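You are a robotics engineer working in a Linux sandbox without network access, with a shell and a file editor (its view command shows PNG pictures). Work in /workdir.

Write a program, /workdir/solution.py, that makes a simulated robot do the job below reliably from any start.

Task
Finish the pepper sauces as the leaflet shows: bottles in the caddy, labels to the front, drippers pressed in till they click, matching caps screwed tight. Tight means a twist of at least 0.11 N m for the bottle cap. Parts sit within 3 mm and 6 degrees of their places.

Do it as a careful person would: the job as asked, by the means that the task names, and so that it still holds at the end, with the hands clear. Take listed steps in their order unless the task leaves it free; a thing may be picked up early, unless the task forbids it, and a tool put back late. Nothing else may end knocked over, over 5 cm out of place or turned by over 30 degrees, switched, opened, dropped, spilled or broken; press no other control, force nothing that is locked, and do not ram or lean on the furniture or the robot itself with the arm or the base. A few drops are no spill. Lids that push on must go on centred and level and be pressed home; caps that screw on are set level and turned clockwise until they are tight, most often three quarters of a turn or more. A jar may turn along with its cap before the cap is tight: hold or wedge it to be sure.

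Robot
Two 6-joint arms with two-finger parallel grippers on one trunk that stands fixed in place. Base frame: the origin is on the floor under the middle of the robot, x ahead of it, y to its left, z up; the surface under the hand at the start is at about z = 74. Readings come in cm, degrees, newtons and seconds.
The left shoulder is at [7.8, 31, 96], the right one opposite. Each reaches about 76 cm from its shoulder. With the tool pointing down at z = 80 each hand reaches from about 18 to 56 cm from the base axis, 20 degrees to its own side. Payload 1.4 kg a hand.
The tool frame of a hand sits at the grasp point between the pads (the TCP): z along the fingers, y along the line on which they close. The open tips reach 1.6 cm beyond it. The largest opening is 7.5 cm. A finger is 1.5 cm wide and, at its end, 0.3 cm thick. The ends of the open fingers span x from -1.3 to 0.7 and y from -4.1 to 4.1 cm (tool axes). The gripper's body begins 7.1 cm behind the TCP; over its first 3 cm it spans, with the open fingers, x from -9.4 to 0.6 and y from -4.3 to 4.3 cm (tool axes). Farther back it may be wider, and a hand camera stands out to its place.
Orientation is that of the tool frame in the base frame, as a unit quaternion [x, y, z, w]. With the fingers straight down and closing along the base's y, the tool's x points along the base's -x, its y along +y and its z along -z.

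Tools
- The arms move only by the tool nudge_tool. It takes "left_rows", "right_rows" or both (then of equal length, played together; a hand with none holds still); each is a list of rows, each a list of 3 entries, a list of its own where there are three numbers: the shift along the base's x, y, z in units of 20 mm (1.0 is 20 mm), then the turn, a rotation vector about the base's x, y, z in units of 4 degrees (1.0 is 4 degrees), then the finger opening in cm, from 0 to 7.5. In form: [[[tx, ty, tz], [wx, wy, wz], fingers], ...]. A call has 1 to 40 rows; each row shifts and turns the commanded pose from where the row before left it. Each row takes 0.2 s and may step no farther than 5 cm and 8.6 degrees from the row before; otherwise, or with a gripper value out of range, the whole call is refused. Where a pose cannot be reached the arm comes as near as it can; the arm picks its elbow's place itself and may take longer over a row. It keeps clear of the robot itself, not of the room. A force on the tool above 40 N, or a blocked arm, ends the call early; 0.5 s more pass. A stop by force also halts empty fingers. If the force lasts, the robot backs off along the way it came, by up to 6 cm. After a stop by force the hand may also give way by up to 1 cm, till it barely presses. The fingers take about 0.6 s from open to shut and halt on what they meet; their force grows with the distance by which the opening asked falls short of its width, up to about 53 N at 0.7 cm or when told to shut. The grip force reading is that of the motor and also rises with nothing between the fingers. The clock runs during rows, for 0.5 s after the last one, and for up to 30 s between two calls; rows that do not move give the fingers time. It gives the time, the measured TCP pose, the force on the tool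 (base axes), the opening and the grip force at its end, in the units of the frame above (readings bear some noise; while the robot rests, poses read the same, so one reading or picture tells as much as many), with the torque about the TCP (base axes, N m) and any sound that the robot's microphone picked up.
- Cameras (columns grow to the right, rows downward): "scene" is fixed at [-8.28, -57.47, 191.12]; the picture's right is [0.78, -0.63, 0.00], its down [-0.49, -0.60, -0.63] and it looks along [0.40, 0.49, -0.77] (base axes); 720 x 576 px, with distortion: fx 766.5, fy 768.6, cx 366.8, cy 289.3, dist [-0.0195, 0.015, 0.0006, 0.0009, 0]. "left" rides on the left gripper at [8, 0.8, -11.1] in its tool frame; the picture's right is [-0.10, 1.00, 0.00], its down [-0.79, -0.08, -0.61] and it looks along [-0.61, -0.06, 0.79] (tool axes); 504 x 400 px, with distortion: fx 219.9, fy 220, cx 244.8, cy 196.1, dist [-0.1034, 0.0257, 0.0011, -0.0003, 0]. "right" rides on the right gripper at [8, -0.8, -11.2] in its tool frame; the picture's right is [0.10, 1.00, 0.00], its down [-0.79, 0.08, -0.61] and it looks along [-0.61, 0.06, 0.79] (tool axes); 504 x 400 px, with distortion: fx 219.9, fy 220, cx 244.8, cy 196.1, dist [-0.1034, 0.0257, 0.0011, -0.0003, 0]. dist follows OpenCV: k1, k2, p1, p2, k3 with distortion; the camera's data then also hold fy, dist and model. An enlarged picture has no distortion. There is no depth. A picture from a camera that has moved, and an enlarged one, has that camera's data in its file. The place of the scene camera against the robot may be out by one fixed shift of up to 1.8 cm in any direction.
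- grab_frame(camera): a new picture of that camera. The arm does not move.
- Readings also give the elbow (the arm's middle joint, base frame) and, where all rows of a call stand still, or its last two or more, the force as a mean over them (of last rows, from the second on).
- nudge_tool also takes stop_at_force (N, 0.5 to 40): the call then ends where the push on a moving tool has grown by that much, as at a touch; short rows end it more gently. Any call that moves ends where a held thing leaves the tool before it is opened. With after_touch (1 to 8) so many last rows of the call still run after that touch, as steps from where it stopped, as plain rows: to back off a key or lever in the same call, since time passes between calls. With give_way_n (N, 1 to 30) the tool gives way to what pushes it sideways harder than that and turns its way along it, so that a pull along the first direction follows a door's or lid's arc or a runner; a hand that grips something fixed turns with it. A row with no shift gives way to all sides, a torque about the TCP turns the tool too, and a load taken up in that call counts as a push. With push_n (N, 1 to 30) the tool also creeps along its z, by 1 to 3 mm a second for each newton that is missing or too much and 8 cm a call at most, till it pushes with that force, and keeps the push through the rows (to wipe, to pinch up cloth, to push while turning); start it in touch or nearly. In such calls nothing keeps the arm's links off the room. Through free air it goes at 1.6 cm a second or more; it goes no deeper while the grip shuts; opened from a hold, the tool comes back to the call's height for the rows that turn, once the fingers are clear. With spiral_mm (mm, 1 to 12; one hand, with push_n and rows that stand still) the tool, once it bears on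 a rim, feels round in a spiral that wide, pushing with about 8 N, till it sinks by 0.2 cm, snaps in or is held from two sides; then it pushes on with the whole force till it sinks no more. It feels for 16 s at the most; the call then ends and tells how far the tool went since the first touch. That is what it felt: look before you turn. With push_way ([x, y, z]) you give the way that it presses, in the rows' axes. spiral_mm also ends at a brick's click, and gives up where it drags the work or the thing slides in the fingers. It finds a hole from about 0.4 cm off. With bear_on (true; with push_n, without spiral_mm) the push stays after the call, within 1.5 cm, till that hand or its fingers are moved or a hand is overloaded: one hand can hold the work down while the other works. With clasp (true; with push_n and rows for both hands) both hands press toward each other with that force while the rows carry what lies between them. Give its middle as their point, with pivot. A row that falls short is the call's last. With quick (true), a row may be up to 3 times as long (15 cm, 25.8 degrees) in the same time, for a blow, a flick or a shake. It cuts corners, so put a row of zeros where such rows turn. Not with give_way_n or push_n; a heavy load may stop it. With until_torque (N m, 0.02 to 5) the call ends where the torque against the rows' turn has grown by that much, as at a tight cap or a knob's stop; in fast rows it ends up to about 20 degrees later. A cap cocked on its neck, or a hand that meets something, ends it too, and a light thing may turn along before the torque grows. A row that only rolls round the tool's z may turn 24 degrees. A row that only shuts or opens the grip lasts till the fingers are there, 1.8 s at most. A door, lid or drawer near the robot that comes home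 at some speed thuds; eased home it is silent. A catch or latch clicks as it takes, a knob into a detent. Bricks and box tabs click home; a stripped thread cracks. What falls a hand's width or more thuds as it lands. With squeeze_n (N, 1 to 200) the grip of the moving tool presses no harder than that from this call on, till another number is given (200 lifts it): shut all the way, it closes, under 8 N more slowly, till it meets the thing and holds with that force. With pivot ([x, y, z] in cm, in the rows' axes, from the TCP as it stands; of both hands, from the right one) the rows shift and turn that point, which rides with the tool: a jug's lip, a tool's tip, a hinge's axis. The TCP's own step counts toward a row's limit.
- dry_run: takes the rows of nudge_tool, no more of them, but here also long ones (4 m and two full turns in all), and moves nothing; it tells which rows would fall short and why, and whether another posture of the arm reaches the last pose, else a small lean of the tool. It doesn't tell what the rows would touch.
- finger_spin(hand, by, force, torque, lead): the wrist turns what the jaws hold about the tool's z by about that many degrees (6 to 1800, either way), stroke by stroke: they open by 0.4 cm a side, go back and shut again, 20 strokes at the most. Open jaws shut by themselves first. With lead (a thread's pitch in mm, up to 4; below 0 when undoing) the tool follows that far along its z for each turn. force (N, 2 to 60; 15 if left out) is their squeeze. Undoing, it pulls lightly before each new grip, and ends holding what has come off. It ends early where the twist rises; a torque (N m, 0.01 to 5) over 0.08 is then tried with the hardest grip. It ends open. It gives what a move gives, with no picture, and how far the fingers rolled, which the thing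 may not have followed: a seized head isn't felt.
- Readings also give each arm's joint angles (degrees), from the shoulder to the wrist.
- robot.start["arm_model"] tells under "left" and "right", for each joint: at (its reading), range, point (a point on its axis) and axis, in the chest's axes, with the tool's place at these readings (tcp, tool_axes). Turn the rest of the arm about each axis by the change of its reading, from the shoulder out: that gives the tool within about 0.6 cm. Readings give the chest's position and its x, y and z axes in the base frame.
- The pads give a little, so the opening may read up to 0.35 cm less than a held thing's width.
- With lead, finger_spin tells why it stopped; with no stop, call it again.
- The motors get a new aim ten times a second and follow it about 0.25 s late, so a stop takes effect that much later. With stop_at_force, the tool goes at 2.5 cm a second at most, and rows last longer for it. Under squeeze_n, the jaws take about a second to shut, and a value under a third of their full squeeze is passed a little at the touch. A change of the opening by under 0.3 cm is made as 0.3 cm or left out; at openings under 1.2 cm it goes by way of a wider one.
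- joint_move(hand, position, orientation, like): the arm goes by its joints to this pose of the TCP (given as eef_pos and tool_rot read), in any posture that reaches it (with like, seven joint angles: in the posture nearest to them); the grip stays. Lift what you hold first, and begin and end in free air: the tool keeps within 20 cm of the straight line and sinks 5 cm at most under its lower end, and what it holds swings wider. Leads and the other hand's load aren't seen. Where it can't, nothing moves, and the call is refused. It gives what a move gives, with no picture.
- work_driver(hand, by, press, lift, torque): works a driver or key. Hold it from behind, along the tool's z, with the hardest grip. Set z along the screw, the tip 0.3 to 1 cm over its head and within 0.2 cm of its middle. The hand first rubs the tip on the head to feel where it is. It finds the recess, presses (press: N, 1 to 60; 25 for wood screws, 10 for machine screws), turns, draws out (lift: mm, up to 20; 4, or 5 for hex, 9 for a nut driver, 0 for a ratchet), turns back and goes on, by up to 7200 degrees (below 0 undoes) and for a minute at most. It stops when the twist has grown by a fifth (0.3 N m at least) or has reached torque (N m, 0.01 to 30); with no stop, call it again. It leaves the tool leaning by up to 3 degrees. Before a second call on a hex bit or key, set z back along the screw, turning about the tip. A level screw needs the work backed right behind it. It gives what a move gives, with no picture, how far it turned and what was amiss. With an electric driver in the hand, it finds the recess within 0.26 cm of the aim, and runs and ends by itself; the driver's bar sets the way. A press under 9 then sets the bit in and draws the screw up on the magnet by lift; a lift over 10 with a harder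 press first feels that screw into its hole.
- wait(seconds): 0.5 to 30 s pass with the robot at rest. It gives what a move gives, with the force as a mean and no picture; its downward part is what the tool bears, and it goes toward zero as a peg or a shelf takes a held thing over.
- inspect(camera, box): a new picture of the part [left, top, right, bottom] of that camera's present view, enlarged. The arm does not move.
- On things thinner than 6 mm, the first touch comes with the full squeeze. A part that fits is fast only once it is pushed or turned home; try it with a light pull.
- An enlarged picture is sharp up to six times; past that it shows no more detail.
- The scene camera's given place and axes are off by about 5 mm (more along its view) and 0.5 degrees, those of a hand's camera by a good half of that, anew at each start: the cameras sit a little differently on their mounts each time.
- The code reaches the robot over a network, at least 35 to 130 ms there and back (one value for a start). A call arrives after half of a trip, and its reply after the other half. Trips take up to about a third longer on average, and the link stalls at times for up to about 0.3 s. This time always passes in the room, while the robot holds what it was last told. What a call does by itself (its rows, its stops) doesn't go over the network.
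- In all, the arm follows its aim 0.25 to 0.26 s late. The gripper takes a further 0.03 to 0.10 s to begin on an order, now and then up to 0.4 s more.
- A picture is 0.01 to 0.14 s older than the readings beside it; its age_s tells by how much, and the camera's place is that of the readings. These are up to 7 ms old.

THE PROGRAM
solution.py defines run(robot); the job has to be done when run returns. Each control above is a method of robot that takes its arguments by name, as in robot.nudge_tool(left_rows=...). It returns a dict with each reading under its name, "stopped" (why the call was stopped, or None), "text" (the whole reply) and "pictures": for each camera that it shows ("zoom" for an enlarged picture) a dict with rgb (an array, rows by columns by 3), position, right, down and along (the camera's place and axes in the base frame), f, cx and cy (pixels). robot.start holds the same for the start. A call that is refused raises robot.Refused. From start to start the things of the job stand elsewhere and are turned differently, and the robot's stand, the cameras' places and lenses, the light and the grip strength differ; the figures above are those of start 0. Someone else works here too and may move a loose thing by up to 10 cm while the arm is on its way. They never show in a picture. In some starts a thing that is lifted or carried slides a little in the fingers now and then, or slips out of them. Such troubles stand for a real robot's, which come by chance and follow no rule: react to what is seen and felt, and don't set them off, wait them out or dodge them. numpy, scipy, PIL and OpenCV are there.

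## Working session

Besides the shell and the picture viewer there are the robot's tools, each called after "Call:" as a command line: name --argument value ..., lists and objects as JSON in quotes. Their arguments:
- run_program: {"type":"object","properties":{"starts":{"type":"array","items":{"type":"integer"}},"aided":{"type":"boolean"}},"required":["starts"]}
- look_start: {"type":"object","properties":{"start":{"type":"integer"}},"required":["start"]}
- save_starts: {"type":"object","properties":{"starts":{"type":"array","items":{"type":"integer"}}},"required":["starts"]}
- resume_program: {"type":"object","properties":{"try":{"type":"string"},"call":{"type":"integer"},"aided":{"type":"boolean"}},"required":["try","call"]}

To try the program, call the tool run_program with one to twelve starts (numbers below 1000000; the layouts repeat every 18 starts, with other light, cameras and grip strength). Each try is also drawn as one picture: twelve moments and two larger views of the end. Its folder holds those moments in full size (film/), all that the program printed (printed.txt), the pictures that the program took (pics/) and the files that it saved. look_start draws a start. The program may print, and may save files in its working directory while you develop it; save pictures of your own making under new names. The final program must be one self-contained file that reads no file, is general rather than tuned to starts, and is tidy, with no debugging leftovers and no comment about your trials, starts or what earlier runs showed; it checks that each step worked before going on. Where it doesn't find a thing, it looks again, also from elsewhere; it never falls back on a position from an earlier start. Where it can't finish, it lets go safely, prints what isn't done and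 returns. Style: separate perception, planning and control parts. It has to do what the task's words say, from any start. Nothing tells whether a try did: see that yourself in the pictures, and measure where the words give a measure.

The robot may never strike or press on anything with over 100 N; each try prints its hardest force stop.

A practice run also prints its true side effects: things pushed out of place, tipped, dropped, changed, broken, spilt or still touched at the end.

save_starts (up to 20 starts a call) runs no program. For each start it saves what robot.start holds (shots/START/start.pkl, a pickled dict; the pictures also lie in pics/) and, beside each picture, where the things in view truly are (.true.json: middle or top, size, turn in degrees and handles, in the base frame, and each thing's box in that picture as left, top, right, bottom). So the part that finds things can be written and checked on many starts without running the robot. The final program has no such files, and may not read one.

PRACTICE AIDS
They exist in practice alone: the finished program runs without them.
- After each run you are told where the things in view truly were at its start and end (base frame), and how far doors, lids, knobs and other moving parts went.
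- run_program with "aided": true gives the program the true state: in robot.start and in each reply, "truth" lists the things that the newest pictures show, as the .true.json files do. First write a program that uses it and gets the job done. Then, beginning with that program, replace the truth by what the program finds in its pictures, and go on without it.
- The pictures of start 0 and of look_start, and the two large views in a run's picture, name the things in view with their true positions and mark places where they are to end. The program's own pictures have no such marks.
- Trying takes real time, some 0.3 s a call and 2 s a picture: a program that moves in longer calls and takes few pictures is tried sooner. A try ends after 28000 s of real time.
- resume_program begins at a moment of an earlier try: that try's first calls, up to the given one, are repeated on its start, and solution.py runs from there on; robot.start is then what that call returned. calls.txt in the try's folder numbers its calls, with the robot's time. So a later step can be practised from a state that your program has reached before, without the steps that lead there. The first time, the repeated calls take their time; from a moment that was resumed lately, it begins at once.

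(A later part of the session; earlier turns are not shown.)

```bash
cd /workdir/dev; wc -l src/*.py; cat build.sh; cat src/a_geometry.py src/b_perception.py
```

```text
   320 src/a_geometry.py
   309 src/b_perception.py
   230 src/b_scene.py
   186 src/c_planning.py
   297 src/c_tasks.py
   303 src/d_control.py
   172 src/e_looking.py
   429 src/f_job.py
  2246 total
#!/bin/bash
cd /workdir/dev
if [ "$1" = final ]; then cat src/*.py > ../solution.py; else cat src/*.py trace.py "$@" > ../solution.py; fi
python3 -m py_compile ../solution.py && wc -l ../solution.py
"""Finish the pepper sauce set: bottles into the caddy, drippers pressed in, caps screwed tight.

Lengths are in cm and angles in degrees. A pose is a 4 x 4 matrix in the base frame.
The file has five parts: geometry, perception, planning, control and the job itself.
"""
import contextlib
import functools
import itertools

import cv2
import numpy as np
from numpy.linalg import inv, norm
from scipy.ndimage import gaussian_filter1d
from scipy.spatial.transform import Rotation

# ======================================================================================
# Geometry: poses and the shapes of the parts and of the hand
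# ======================================================================================

TABLE = 74.0
UP = np.array([0.0, 0.0, 1.0])
COLOURS = ("green", "yellow", "red")    # left to right, as on the leaflet and the caddy's strip
POCKET_PITCH, POCKET_FLOOR, CADDY_TOP = 7.5, 1.0, 4.0
BOTTLE_TOP, CAP_TOP, REST_TOP, REST_PITCH = 11.8, 3.5, 1.6, 5.0
CAP_LOOSE, CAP_TIGHT = BOTTLE_TOP - 0.65, BOTTLE_TOP - 1.25     # where a cap's rim stands on its bottle
PLUG, FLANGE, SPOUT = 0.81, 0.93, 1.75  # a dripper's frame lies on the underside of its flange
FINGERTIP, OPEN = 1.6, 7.5


def turn(vector):
    """The rotation matrix of a rotation vector. Like the helpers below, it also takes stacks."""
    vector = np.array(vector, float)
    return Rotation.from_rotvec(vector.reshape(-1, 3), degrees=True).as_matrix().reshape(*vector.shape, 3)


def turn_of(frame):
    matrix = frame[..., :3, :3]
    return Rotation.from_matrix(matrix.reshape(-1, 3, 3)).as_rotvec(degrees=True).reshape(matrix.shape[:-1])


def about_z(angle):
    return turn(np.multiply.outer(angle, UP))


def spun(angle):
    return pose(rotation=about_z(angle))


def pose(position=(0, 0, 0), rotation=np.eye(3)):
    result = np.zeros((*np.broadcast_shapes(np.shape(position)[:-1], rotation.shape[:-2]), 4, 4))
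    result[..., :3, :3], result[..., :3, 3], result[..., 3, 3] = rotation, position, 1
    return result


def place_of(frame):
    return frame[..., :3, 3]


def upright(place, yaw=0.0, z=TABLE):
    return pose(np.asarray(place, float)[..., :2] @ np.eye(2, 3) + z * UP, about_z(yaw))


def apply(frame, points):
    offset = place_of(frame) if np.ndim(points) == 1 or frame.ndim == 2 else place_of(frame)[..., None, :]
    return np.asarray(points, float) @ frame[..., :3, :3].swapaxes(-1, -2) + offset


def shifted(frame, shift):
    return pose(shift) @ frame


def wrap(angle, period=360.0):
    return (angle + period / 2) % period - period / 2


def bearing(vector):
    return np.degrees(np.arctan2(vector[..., 1], vector[..., 0]))


def yaw_of(frame):
    return bearing(frame[..., :3, 0])


def tilt_of(frame):
    """How far a frame's z leans from the vertical, whether it points up or down."""
    return np.degrees(np.arccos(np.minimum(np.abs(frame[..., 2, 2]), 1)))


def levelled(frame, point):
    """The upright pose with the same turn about z that leaves one point of the frame where it is."""
    return pose(apply(frame, point), about_z(yaw_of(frame))) @ pose(-np.asarray(point, float))


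def apart(a, b):
    return norm(a[..., :2, 3] - b[..., :2, 3], axis=-1)


def misfit(a, b):
    """How far two upright poses are apart, or turned against each other, as a share of what counts as out of place."""
    return np.maximum(apart(a, b) / 5, np.abs(wrap(yaw_of(a) - yaw_of(b))) / 30)


def glide(start, end, shares):
    """Poses at some shares of the way from one upright pose to another."""
    shares = np.asarray(shares, float)
    return shifted(start @ spun(shares * wrap(yaw_of(end) - yaw_of(start))), np.multiply.outer(shares, place_of(end - start)))


def grid(*axes):
    return np.stack(np.meshgrid(*axes, indexing="ij"), -1).reshape(-1, len(axes)).astype(float)


def hand_pose(position, heading, tilt=0.0):
    """The fingers point down, then swing forward by `tilt`; the camera trails the heading."""
    return pose(position, about_z(heading) @ turn(np.multiply.outer(tilt, [0, -1, 0])) @ np.diag([-1.0, 1.0, -1.0]))


def heading_of(hand):
    return bearing(hand[..., :3, 1]) - 90.0


class Loft:
    """A solid through level sections, each a rounded rectangle.

    A section is (z, half length, half width, corner radius, mark[, x, y]). Its mark tells how its
    rim shows in a picture: 1 as a crease, 0 only in silhouette, -1 not dependably.
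    """

    def __init__(self, sections, at=(0, 0, 0), hole=False, glass=False):
        table = np.array([(*row, 0, 0)[:7] for row in sections], float)
        table[:, [5, 6, 0]] += at
        self.table, self.hole, self.glass, self.sharp = table, hole, glass, table[:, 3].max() == 0
        count = 1 if self.sharp else 9
        angles = np.concatenate([np.linspace(0, np.pi / 2, count) + k * np.pi / 2 for k in range(4)])
        signs = np.repeat([[1, 1], [-1, 1], [-1, -1], [1, -1]], count, 0)
        outward = np.c_[np.cos(angles), np.sin(angles)]
        self.rings = np.array([np.c_[signs * [a - r + 1e-4, b - r + 1e-4] + r * outward + [x, y],
                                     np.full(len(angles), z)] for z, a, b, r, _, x, y in table])
        self.next = np.roll(self.rings, -1, 1)
        self.normals = np.cross(self.next[1:] - self.rings[:-1], self.rings[1:] - self.next[:-1])

    def depth(self, points):
        """How far points lie inside the solid; negative outside."""
        z, table = points[..., 2], self.table
        a, b, r, x, y = (np.interp(z, table[:, 0], table[:, k]) for k in (1, 2, 3, 5, 6))
        dx, dy = np.abs(points[..., 0] - x) - a + r, np.abs(points[..., 1] - y) - b + r
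        side = r - np.hypot(np.maximum(dx, 0), np.maximum(dy, 0)) - np.minimum(np.maximum(dx, dy), 0)
        return np.minimum(side, np.minimum(z - table[0, 0], table[-1, 0] - z + self.hole))

    def cloud(self, spacing=1.5):
        """Points that fill a sharp loft, or lie round the rims of a round one."""
        if not self.sharp:
            return self.rings[:, ::4].reshape(-1, 3)
        table, points = self.table, []
        for z in np.linspace(table[0, 0], table[-1, 0], int(np.ptp(table[:, 0]) / spacing) + 2):
            a, b, x, y = (np.interp(z, table[:, 0], table[:, k]) for k in (1, 2, 5, 6))
            points.append(grid(*(np.linspace(m - h, m + h, int(2 * h / spacing) + 2) for m, h in ((x, a), (y, b))), [z]))
        return np.vstack(points)

    def edges(self, eye):
        """Starts and ends of the silhouette and crease segments, seen from `eye`."""
        facing = np.einsum("ijk,ijk->ij", self.normals, eye - self.rings[:-1]) > 0
        row = np.ones((1, facing.shape[1]), bool)
        faces = np.vstack([row & (eye[2] < self.table[0, 0]), facing, row & (eye[2] > self.table[-1, 0])])
        mark = self.table[:, 4:5]
        rim = ((faces[:-1] != faces[1:]) & (mark >= 0)) | ((faces[:-1] | faces[1:]) & (mark > 0))
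        before = np.roll(facing, 1, 1)
        side = (facing | before) if self.sharp else (facing != before)
        if self.hole:
            rim, side = row & (mark > 0), side & False
        return (np.vstack([self.rings[rim], self.rings[:-1][side]]),
                np.vstack([self.next[rim], self.rings[1:][side]]))


class Shape:
    """A union of lofts, of which one that is a hole is taken out of those before it.

    It looks the same after a turn of `period` about z, or is round. With a `lean` it is a part that has
    fallen over by that much, its top toward x; `kind` is then the shape of the part as it stands.
    """

    def __init__(self, *lofts, period=0, lean=0, kind=None):
        self.lofts, self.period, self.lean, self.kind = lofts, period, lean, kind or self
        self.solids = [loft for loft in lofts if not loft.hole]
        corners = np.vstack([loft.rings.reshape(-1, 3) for loft in self.solids])
        self.tipping = pose(rotation=turn([0, lean, 0])) @ pose(-kind.middle) if lean else pose()
        self.corners = apply(self.tipping, corners)
        low, high = self.corners.min(0), self.corners.max(0)
        self.middle, self.bottom = (low + high) / 2, low[2] * UP
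        self.radius = norm(self.corners - self.middle, axis=1).max()
        self.cloud = apply(self.tipping, np.vstack([loft.cloud() for loft in self.solids]))
        first = Loft([(z, *high[:2], 0, 0) for z in (low[2], high[2])]) if lean else lofts[0]
        rim = first.rings[0][::1 if first.sharp else 4]
        self.foot = np.linspace(rim, np.roll(rim, 1, 0), 12 if first.sharp else 2, endpoint=False).reshape(-1, 3)

    def resting(self, place, yaw=0.0):
        """Its pose on the table."""
        return upright(place, yaw, TABLE - self.bottom[2])

    def depth(self, points):
        depth, points = -np.inf, apply(inv(self.tipping), points) if self.lean else points
        for loft in self.lofts:
            depth = np.minimum(depth, -loft.depth(points)) if loft.hole else np.maximum(depth, loft.depth(points))
        return depth

    def edges(self, eye):
        starts, ends = zip(*(loft.edges(apply(inv(self.tipping), eye)) for loft in self.lofts))
        return apply(self.tipping, np.vstack(starts)), apply(self.tipping, np.vstack(ends))


def circle(z, radius, mark=0):
    return z, radius, radius, radius, mark


def dripper_head(z=0.0):
    return (Loft([circle(z, 0.99), circle(z + FLANGE, 1.0, 1), circle(z + 1.09, 0.51)]),
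            Loft([circle(z + 1.09, 0.51, -1), circle(z + SPOUT, 0.305, 1)]),
            Loft([circle(z + SPOUT - 0.2, 0.12), circle(z + SPOUT, 0.12, 1)], hole=True))


@functools.lru_cache(64)
def hand_shape(opening):
    """The two fingers and the gripper's body, in the tool frame."""
    profile = ((-7.5, -9.4, 2.2), (-5.2, -6.0, 2.2), (-3.0, -3.5, 1.3), (-1.3, -2.2, 0.6), (1.6, -0.35, 0.25))
    fingers = [Loft([(z, (0.58 - back) / 2, thick / 2, 0, 0, (0.58 + back) / 2, sign * (opening + thick) / 2)
                     for z, back, thick in profile]) for sign in (-1, 1)]
    return Shape(*fingers, Loft([(-11.0, 5.0, 5.6, 0, 0, -4.4, 0), (-6.0, 4.1, 5.6, 0, 0, -3.5, 0)]))


CADDY = Shape(Loft([(0, 11.8, 4.0, 0, -1), (CADDY_TOP, 11.8, 4.0, 0, 1)]),
              *(Loft([(POCKET_FLOOR, 2.07, 2.07, 0, 0), (3.77, 2.07, 2.07, 0, 1), (CADDY_TOP, 2.25, 2.25, 0, 1)],
                     (k * POCKET_PITCH, 0, 0), hole=True) for k in (-1, 0, 1)), period=180)
NECK = Shape(Loft([circle(9.0, 1.095, -1), circle(10.41, 1.107, -1)]),
             Loft([circle(10.41, 1.107, 1), circle(11.735, 1.113, 1), circle(BOTTLE_TOP, 1.075)], glass=True),
             Loft([circle(11.0, 0.647), circle(11.75, 0.647, 1), circle(BOTTLE_TOP, 0.9)], hole=True))
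BOTTLE = Shape(Loft([(0, 1.97, 1.97, 0.5, 0), (7.8, 1.97, 1.97, 0.5, 0), (9.48, 0.79, 0.79, 0.17, -1)]), *NECK.lofts, period=90)
CAP = Shape(Loft([circle(0, 1.495), circle(3.33, 1.495, 1), circle(CAP_TOP, 1.35, 1)]),
            Loft([circle(0, 1.2, 1), circle(0.01, 0.01)], hole=True))
DRIPPER_HEAD = Shape(*dripper_head())
DRIPPER = Shape(*dripper_head(), Loft([circle(-PLUG, 0.507), circle(-0.65, 0.64), circle(0, 0.64, -1)]))
PLUGGED = Shape(*BOTTLE.solids, *dripper_head(BOTTLE_TOP))
REST = Shape(Loft([(0, 7.5, 2.0, 0, -1), (REST_TOP, 7.5, 2.0, 0, 1)]), period=180)
TRUNK = Shape(Loft([(z, 4.0, 47.0, 0, 0) for z in (TABLE, TABLE + 12)], (11, 0, 0)))

# The ways in which a part can come to lie on the table, the upright one first.
LIES = {kind: [kind, *(Shape(*kind.lofts, period=360 * (lean < 180), lean=lean, kind=kind) for lean in leans)]
        for kind, leans in ((BOTTLE, [90]), (DRIPPER, [62, 90, 130]), (CAP, [90, 180]))}


@functools.lru_cache(16)
def laden_caddy(places):
    """The caddy with bottles standing in its pockets, at these places along it."""
    return Shape(*CADDY.lofts, *(Loft(loft.table, (x, 0, POCKET_FLOOR), loft.hole, loft.glass) for x in places for loft in BOTTLE.lofts))


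class Trouble(Exception):
    """A step did not come off."""


class Moved(Trouble):
    """A thing is not where it was."""

    def __init__(self, thing):
        super().__init__(f"the {thing.name} is not where it was")
        self.thing = thing


class Thing:
    """A part of the job. It rides on its carrier, which is another part or an arm, or lies loose."""

    def __init__(self, name, shape, colour):
        self.name, self.shape, self.colour = name, shape, colour
        self.faces = np.zeros(360 // (shape.period or 360))     # evidence for each side being the front
        self.astray = False         # whether it has got away, and so may lie any way up
        self.carrier = self.local = self.seat = None
        self.turned = 0.0           # how far a cap has been screwed on
        self.doubt = 0.0            # how far off its place may be
        self.sought = 0             # how many searches for it have come to nothing

    @property
    def known(self):
        return self.local is not None and (not self.seated or self.carrier.known)

    @property
    def seated(self):
        return isinstance(self.carrier, Thing)

    @property
    def base(self):
        """The thing at the bottom of its stack."""
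        return self.carrier.base if self.seated else self

    @property
    def pose(self):
        if self.local is None:
            raise Trouble(f"the {self.name} has not been found")
        return self.local if self.carrier is None else self.carrier.pose @ self.local

    def put(self, frame, carrier=None):
        self.carrier, self.local = carrier, frame if carrier is None else inv(carrier.pose) @ frame

    def sit(self, carrier, seat):
        self.carrier, self.local, self.seat = carrier, seat, seat

    def forget(self):
        self.carrier = self.local = None
        self.shape, self.astray = self.shape.kind, self.shape.kind in LIES
        self.faces[:] = 0

    def rides_on(self, other):
        return self.carrier is other or (self.seated and self.carrier.rides_on(other))

    @property
    def front(self):
        """The turn from its pose to the one that has its label or strip toward -y, or None while in doubt."""
        order = np.argsort(self.faces)
        best, second = self.faces[order[-1]], self.faces[order[-2]]
        if best - second > 0.5 and (best > 0.5 or second < -0.5):
            return spun(order[-1] * self.shape.period)
        return None


# ======================================================================================
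# Perception: colour masks, coarse matching and edge fitting of the known shapes
# ======================================================================================

USUAL_WOOD = np.array([0.15, 0.26, 5.12])


def chroma(rgb):
    """Log red over green, log green over blue, and log brightness."""
< truncated lines 346-381 >
...te([flat, np.ones(flat.shape[:-1] + (1,))], -1) @ self.frame[:3, :3].T

    def on_level(self, pixels, z):
        ray = self.ray(pixels)
        return self.eye + ray * (z - self.eye[2]) / np.minimum(ray[..., 2:], -1e-3)

    def lookup(self, image, points):
        """The image's values at points in space, and which of the points are in open view."""
        pixels = np.rint(self.project(points)).astype(int)
        inside = ((pixels >= 3) & (pixels < self.size - 3)).all(-1)
        x, y = np.moveaxis(np.clip(pixels, 0, self.size - 1), -1, 0)
        return image[y, x], inside & (self.blind[y, x] == 0)

    def silhouette(self, shape, frame, glass=1):
        image = np.zeros(self.blind.shape, np.uint8)
        for loft in shape.solids:
            rings = np.clip(self.project(apply(frame @ shape.tipping, loft.rings)), -5000, 5000)
            for band in zip(rings[:-1], rings[1:]):
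                hull = cv2.convexHull(np.rint(np.vstack(band)).astype(np.int32))
                cv2.fillConvexPoly(image, hull, glass if loft.glass else 1)
        return image

    def in_sight(self, points, others):
        """Which of the points are in open view, with none of the other things before them."""
        toward = (self.eye - points) / norm(self.eye - points, axis=1, keepdims=True)
        sight, seen = points[:, None] + toward[:, None] * np.linspace(0.3, 18, 36)[:, None], self.lookup(self.blind, points)[1]
        for shape, frame in others:
            seen &= ~(shape.depth(apply(inv(frame), sight)) > -0.1).any(1)
        return seen

    def hidden(self, shape, frame, others):
        """Where the hand, or others of the things that stand nearer, hide a shape."""
        hidden, distance = self.blind > 0, norm(apply(frame, shape.middle) - self.eye)
        for other, other_frame in others:
            if norm(apply(other_frame, other.middle) - self.eye) < distance:
                hidden |= self.silhouette(other, other_frame) > 0
        return hidden

    def mask(self, colour):
        a, b, light = np.moveaxis(self.tint, 2, 0)
        if colour == "green":
            olive = (a < 0) & (b > 0.2) & ((b < 0.55) | (light < -0.6))
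            return olive | (a < -0.19) & (b > -0.08) & (a < b - 0.3)
        if colour == "yellow":
            return (a > -0.15) & (a < 0.36) & (b > 0.28) & (b > 1.8 * a + 0.12) & ~self.mask("green")
        if colour == "red":
            return (a > 0.33) & (b < 0.9 * a - 0.27)
        if colour == "brown":
            return (a > 0.09) & (a < 0.55) & (b > 0.9 * a - 0.27) & (b < 1.2 * a + 0.07)
        if colour == "white":
            return (a < -0.03) & (a > -0.25) & (b < -0.07) & (light > -0.75)
        if colour == "wood":
            return (np.abs(a - 0.01) < 0.08) & (b > -0.1) & (b < 0.2) & (light > -0.9)
        return (a > -0.17) & (a < 0.08) & (b > -0.35) & (b < 0.15)      # paper, in any light


def wood_colour(view):
    """The table's colour for this camera, from the stretch of it in front of the robot."""
    tint, seen = view.lookup(view.tint, grid(range(30, 60), range(-40, 40), [TABLE]))
    wood = tint[seen & (np.abs(tint[:, 0]) < 0.15) & (np.abs(tint[:, 1] - 0.03) < 0.16) & (tint[:, 2] > -0.8)]
    return USUAL_WOOD + (np.median(wood, 0) if len(wood) > 40 else 0)


def table_edge(view, nearest):
    """How near to the robot the picture shows unbroken table, going back from x = `nearest`."""
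    wood = view.mask("wood") & (view.tint[..., 2] > -0.5)
    for x in np.arange(nearest, 12, -0.5):
        values, seen = view.lookup(wood, grid([x], range(-20, 21), [TABLE]))
        if seen.sum() < 12 or values[seen].mean() < 0.6:
            break
        nearest = x
    return nearest


def visible_edges(view, shape, frame, others, spacing=4.0):
    """Points along the shape's edges that nothing hides, with the edges' directions."""
    eye = apply(inv(frame), view.eye)
    starts, ends = shape.edges(eye)
    lengths = norm(view.project(apply(frame, ends)) - view.project(apply(frame, starts)), axis=1).clip(1e-6, 2000)
    run = np.r_[0, np.cumsum(lengths)]
    at = np.arange(spacing / 2, run[-1], spacing)
    index = np.searchsorted(run, at) - 1
    along = (ends - starts)[index]
    points = starts[index] + along * ((at - run[index]) / lengths[index])[:, None]
    shown = view.lookup(view.blind, apply(frame, points))[1]
    points, along = points[shown], along[shown]
    toward = (eye - points) / norm(eye - points, axis=1, keepdims=True)
    sight = points[:, None] + toward[:, None] * np.r_[0, np.geomspace(0.1, 14, 30)][:, None]
    hidden = (shape.depth(sight) > 0.03).any(1)
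    for other, other_frame in others:
        hidden |= (other.depth(apply(inv(other_frame) @ frame, sight)) > 0.03).any(1)
    return points[~hidden], along[~hidden] / norm(along[~hidden], axis=1, keepdims=True)


def edge_pixels(view, frame, points, along):
    """Where edge points lie in the picture, and the directions across their edges."""
    pixels = view.project(apply(frame, points))
    tangents = view.project(apply(frame, points + 0.01 * along)) - pixels
    return pixels, tangents[:, ::-1] * [1, -1] / (norm(tangents, axis=1, keepdims=True) + 1e-12)


def edge_strength(slope):
    """A change of colour counts for more than one of brightness, which a shadow also makes."""
    grey = slope.mean(-1, keepdims=True)
    return np.sqrt(grey[..., 0] ** 2 + 3 * ((slope - grey) ** 2).sum(-1))


def profiles(image, pixels, normals, steps):
    """The image across each of the points, averaged a little way along the edge."""
    tangents = normals[:, ::-1] * [1, -1]
    taps = (pixels[:, None, None] + normals[:, None, None] * steps[:, None, None]
            + tangents[:, None, None] * np.arange(-2.0, 3.0)[:, None]).astype(np.float32).reshape(len(pixels), -1, 2)
    values = cv2.remap(np.float32(image), taps[..., 0], taps[..., 1], cv2.INTER_LINEAR, borderMode=cv2.BORDER_REPLICATE)
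    return values.reshape(len(pixels), len(steps), 5, -1).mean(2)


def edge_peaks(view, pixels, normals, reach, mask=None, expected=None):
    """Offsets and strengths of the edges across each point: those of the picture, or those of a
    mask that run the same way round as the expected one's."""
    steps = np.arange(-reach - 3, reach + 4.0)
    slope = gaussian_filter1d(profiles(view.log if mask is None else mask, pixels, normals, steps),
                              1.0, 1, order=1, mode="nearest")
    if mask is None:
        strength = edge_strength(slope)
    else:
        sense = np.rint(np.diff(profiles(expected, pixels, normals, np.array([-2.5, 2.5]))[..., 0]))
        strength = 0.25 * np.maximum(slope[..., 0] * sense, 0)
    before, here, after = strength[:, 2:-4], strength[:, 3:-3], strength[:, 4:-2]
    offsets = steps[3:-3] + 0.5 * (before - after) / np.minimum(before - 2 * here + after, -1e-6)
    return offsets, np.where((here > before) & (here >= after) & (here > 0.012), here, 0)


class Fit:
    """A fitted pose, with the share and the number of the edge points that the picture bears out."""

    def __init__(self, frame, share=0.0, count=0, spread=None):
        self.frame, self.share, self.count, self.score = frame, share, count, 0.0
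        self.spread = np.full(6, 9.0) if spread is None else spread

    def merit(self):
        return self.share + self.score / 2

    @property
    def sure(self):
        return self.share > 0.78 and self.score > 0.45 and self.count > 30


def fit_edges(view, shape, guess, slack, others=(), mask=None, axes=np.eye(4)):
    """Move the shape till its edges lie on the picture's, and first on a mask's outline if one is given.
    `slack` is the doubt in the guess: three shifts along and three turns about the `axes`."""
    axes, rough, reaches = np.kron(np.eye(2), axes[:3, :3]), () if mask is None else (16, 8), (5, 3, 3)
    prior = axes @ np.diag(np.r_[slack[:3], np.radians(slack[3:])] ** -2.0) @ axes.T
    frame = guess
    for stage, reach in enumerate((*rough, *reaches)):
        points, along = visible_edges(view, shape, frame, others)
        if len(points) < 10:
            return Fit(frame)
        pixels, normals = edge_pixels(view, frame, points, along)
        outline = (mask, view.silhouette(shape, frame, glass=0)) if stage < len(rough) else ()
        offsets, strengths = edge_peaks(view, pixels, normals, reach, *outline)
        for width in np.geomspace(0.6 * reach, max(0.25 * reach, 0.7), 4):
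            world, middle = apply(frame, points), apply(frame, shape.middle)
            gaps = offsets - ((view.project(world) - pixels) * normals).sum(1, keepdims=True)
            votes = np.sqrt(np.minimum(strengths / 0.08, 1)) * np.exp(-0.5 * (gaps / width) ** 2)
            best = np.arange(len(points)), votes.argmax(1)
            gap, vote = gaps[best], votes[best]
            local = (world - view.eye) @ view.frame[:3, :3]
            pull = np.c_[normals, -(normals * local[:, :2]).sum(1) / local[:, 2]] * view.f / local[:, 2:]
            pull = pull @ view.frame[:3, :3].T
            jacobian = np.c_[pull, np.cross(world - middle, pull)]
            weighted = jacobian.T * vote / (2 * width) ** 2
            back = np.r_[apply(guess, shape.middle) - middle, np.radians(turn_of(guess @ inv(frame)))]
            normal = weighted @ jacobian + prior
            step = np.linalg.solve(normal, weighted @ gap + prior @ back)
            rotation = turn(np.degrees(step[3:])) @ frame[:3, :3]
            frame = pose(middle + step[:3] - rotation @ shape.middle, rotation)
    good = (vote > 0.1) & (np.abs(gap) < 1.3)
    spread = np.sqrt(np.diag(inv(normal)))
    return Fit(frame, good.mean(), good.sum(), np.r_[spread[:3], np.degrees(spread[3:])])


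def match_edges(view, shape, guess, radius, depth, others=()):
    """Try every place within `radius` across the view and `depth` along it, and give the one at
    which the shape's edges meet the most edges of the picture."""
    points, along = visible_edges(view, shape, guess, others)
    if len(points) < 10:
        return guess
    local, normals = apply(inv(view.frame) @ guess, points), edge_pixels(view, guess, points, along)[1]
    middle = np.median(local, 0)
    scale = min(1.0, 30 * middle[2] / view.f / max(radius, 0.9))
    image = cv2.GaussianBlur(cv2.resize(view.log, None, fx=scale, fy=scale, interpolation=cv2.INTER_AREA), (0, 0), 0.9)
    down, right = np.gradient(image, axis=(0, 1))
    maps = [np.sqrt(np.minimum(edge_strength(right * np.cos(angle) + down * np.sin(angle)) / 0.08, 1))
            for angle in np.arange(8) * np.pi / 8]
    maps = np.array([np.pad(strength - cv2.GaussianBlur(strength, (0, 0), 3.0), 1) for strength in maps], np.float32)
    bins = np.rint(np.arctan2(normals[:, 1], normals[:, 0]) * 8 / np.pi).astype(int) % 8
    across, best = np.linspace(-radius, radius, 2 * int(radius * view.f * scale / middle[2]) + 3), (-np.inf,)
    for farther in np.linspace(-depth, depth, 2 * int(np.ceil(depth / 0.2)) + 1):
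        shift = middle * farther / middle[2]
        moved = (local + shift)[:, None]
        pixels = view.f * (moved[..., :2] + across[:, None]) / np.maximum(moved[..., 2:], 0.5) + view.centre
        x, y = np.moveaxis(np.clip(np.rint((pixels + 0.5) * scale + 0.5).astype(int), 0, np.array(maps.shape[:0:-1]) - 1), -1, 0)
        score = maps[bins[:, None, None], y[:, :, None], x[:, None, :]].mean(0) - 0.02 * np.add.outer(across ** 2, across ** 2) / radius ** 2
        row, column = np.unravel_index(score.argmax(), score.shape)
        best = max(best, (score[row, column], *(shift + [across[column], across[row], 0])))
    return shifted(guess, view.frame[:3, :3] @ best[1:])


def match_mask(view, shape, guess, mask, radius, others=()):
    """Slide the shape over its level, by up to `radius`, to where its silhouette best covers the
    mask and its surroundings do not. Gives the pose and a score from -1 to 1."""
    middle = apply(guess, shape.middle)
    per_cm = view.f / max(norm(middle - view.eye), 1.0)
    evidence, inside = np.where(view.hidden(shape, guess, others), 0, 2.0 * mask - 1), view.silhouette(shape, guess, glass=0)
    scale = min(1.0, 7.0 / per_cm * max(1.0, 3.0 / shape.radius))
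    evidence, inside = (cv2.resize(image.astype(np.float32), None, fx=scale, fy=scale, interpolation=cv2.INTER_AREA)
                        for image in (evidence, inside))
    if inside.sum() < 6:
        return guess, -1.0
    band = 2 * max(2, int(0.25 * np.sqrt(inside.sum()) ** 0.85)) + 1
    around = cv2.dilate(inside, np.ones((band, band))) - inside
    kernel = 0.6 * inside / inside.sum() - 0.4 * around / max(around.sum(), 1)
    x, y, w, h = cv2.boundingRect((kernel != 0).astype(np.uint8))
    pad = int(radius * per_cm * scale) + 1
    window = cv2.copyMakeBorder(evidence, pad, pad, pad, pad, cv2.BORDER_CONSTANT)[y:y + h + 2 * pad, x:x + w + 2 * pad]
    _, score, _, where = cv2.minMaxLoc(cv2.matchTemplate(window, kernel[y:y + h, x:x + w], cv2.TM_CCORR))
    moved = view.on_level(view.project(middle) + (np.array(where) - pad) / scale, middle[2])
    return shifted(guess, moved - middle), score


def match_pockets(view, guess, others):
    """Slide the caddy lengthwise to where its pockets cover the dark stretches of its top."""
    top = grid(np.arange(-14, 14, 0.1), (-1.5, 0, 1.5), [CADDY_TOP])
    light, seen = view.lookup(view.tint[..., 2], apply(guess, top))[0], view.in_sight(apply(guess, top), others)
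    best = (0.5, guess)
    for shift in np.arange(-3, 3, 0.1):
        used, wood = seen & (np.abs(top[:, 0] - shift) < 11.5), np.abs(wrap(top[:, 0] - shift, POCKET_PITCH)) > 2.15
        if min((used & wood).sum(), (used & ~wood).sum()) > 45:
            best = max(best, (np.corrcoef(light[used], wood[used])[0, 1], guess @ pose([shift, 0, 0])), key=lambda match: match[0])
    return best[1]


def fingertip_rays(view, tips):
    """The directions in which the two open fingertips are seen, or None against a dark background."""
    rays = []
    for tip in view.project(tips):
        half = int(view.f * 0.06)
        left, top = np.rint(tip - half).astype(int)
        light = view.tint[max(top, 0):top + 2 * half, max(left, 0):left + 2 * half, 2]
        if light.shape != (2 * half, 2 * half):
            return None
        dark, bright = np.percentile(light[-half // 2:], 8), np.median(light[:half])
        level = np.log((np.exp(dark) + np.exp(bright)) / 2)
        _, labels, stats, _ = cv2.connectedComponentsWithStats((light < min(level, dark + 0.6)).astype(np.uint8))
        finger = np.bincount(labels[-1], minlength=2)[1:].argmax() + 1
        if bright - dark < 0.7 or finger >= len(stats) or stats[finger, cv2.CC_STAT_TOP] < 3:
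            return None
        rows, columns = np.nonzero(labels == finger)
        apex = rows <= rows.min() + view.f * 0.004
        if np.ptp(columns[apex]) > view.f * 0.025:
            return None
        rays.append(view.ray([left + columns[apex].mean(), top + rows.min() - 0.5]))
    return rays
```

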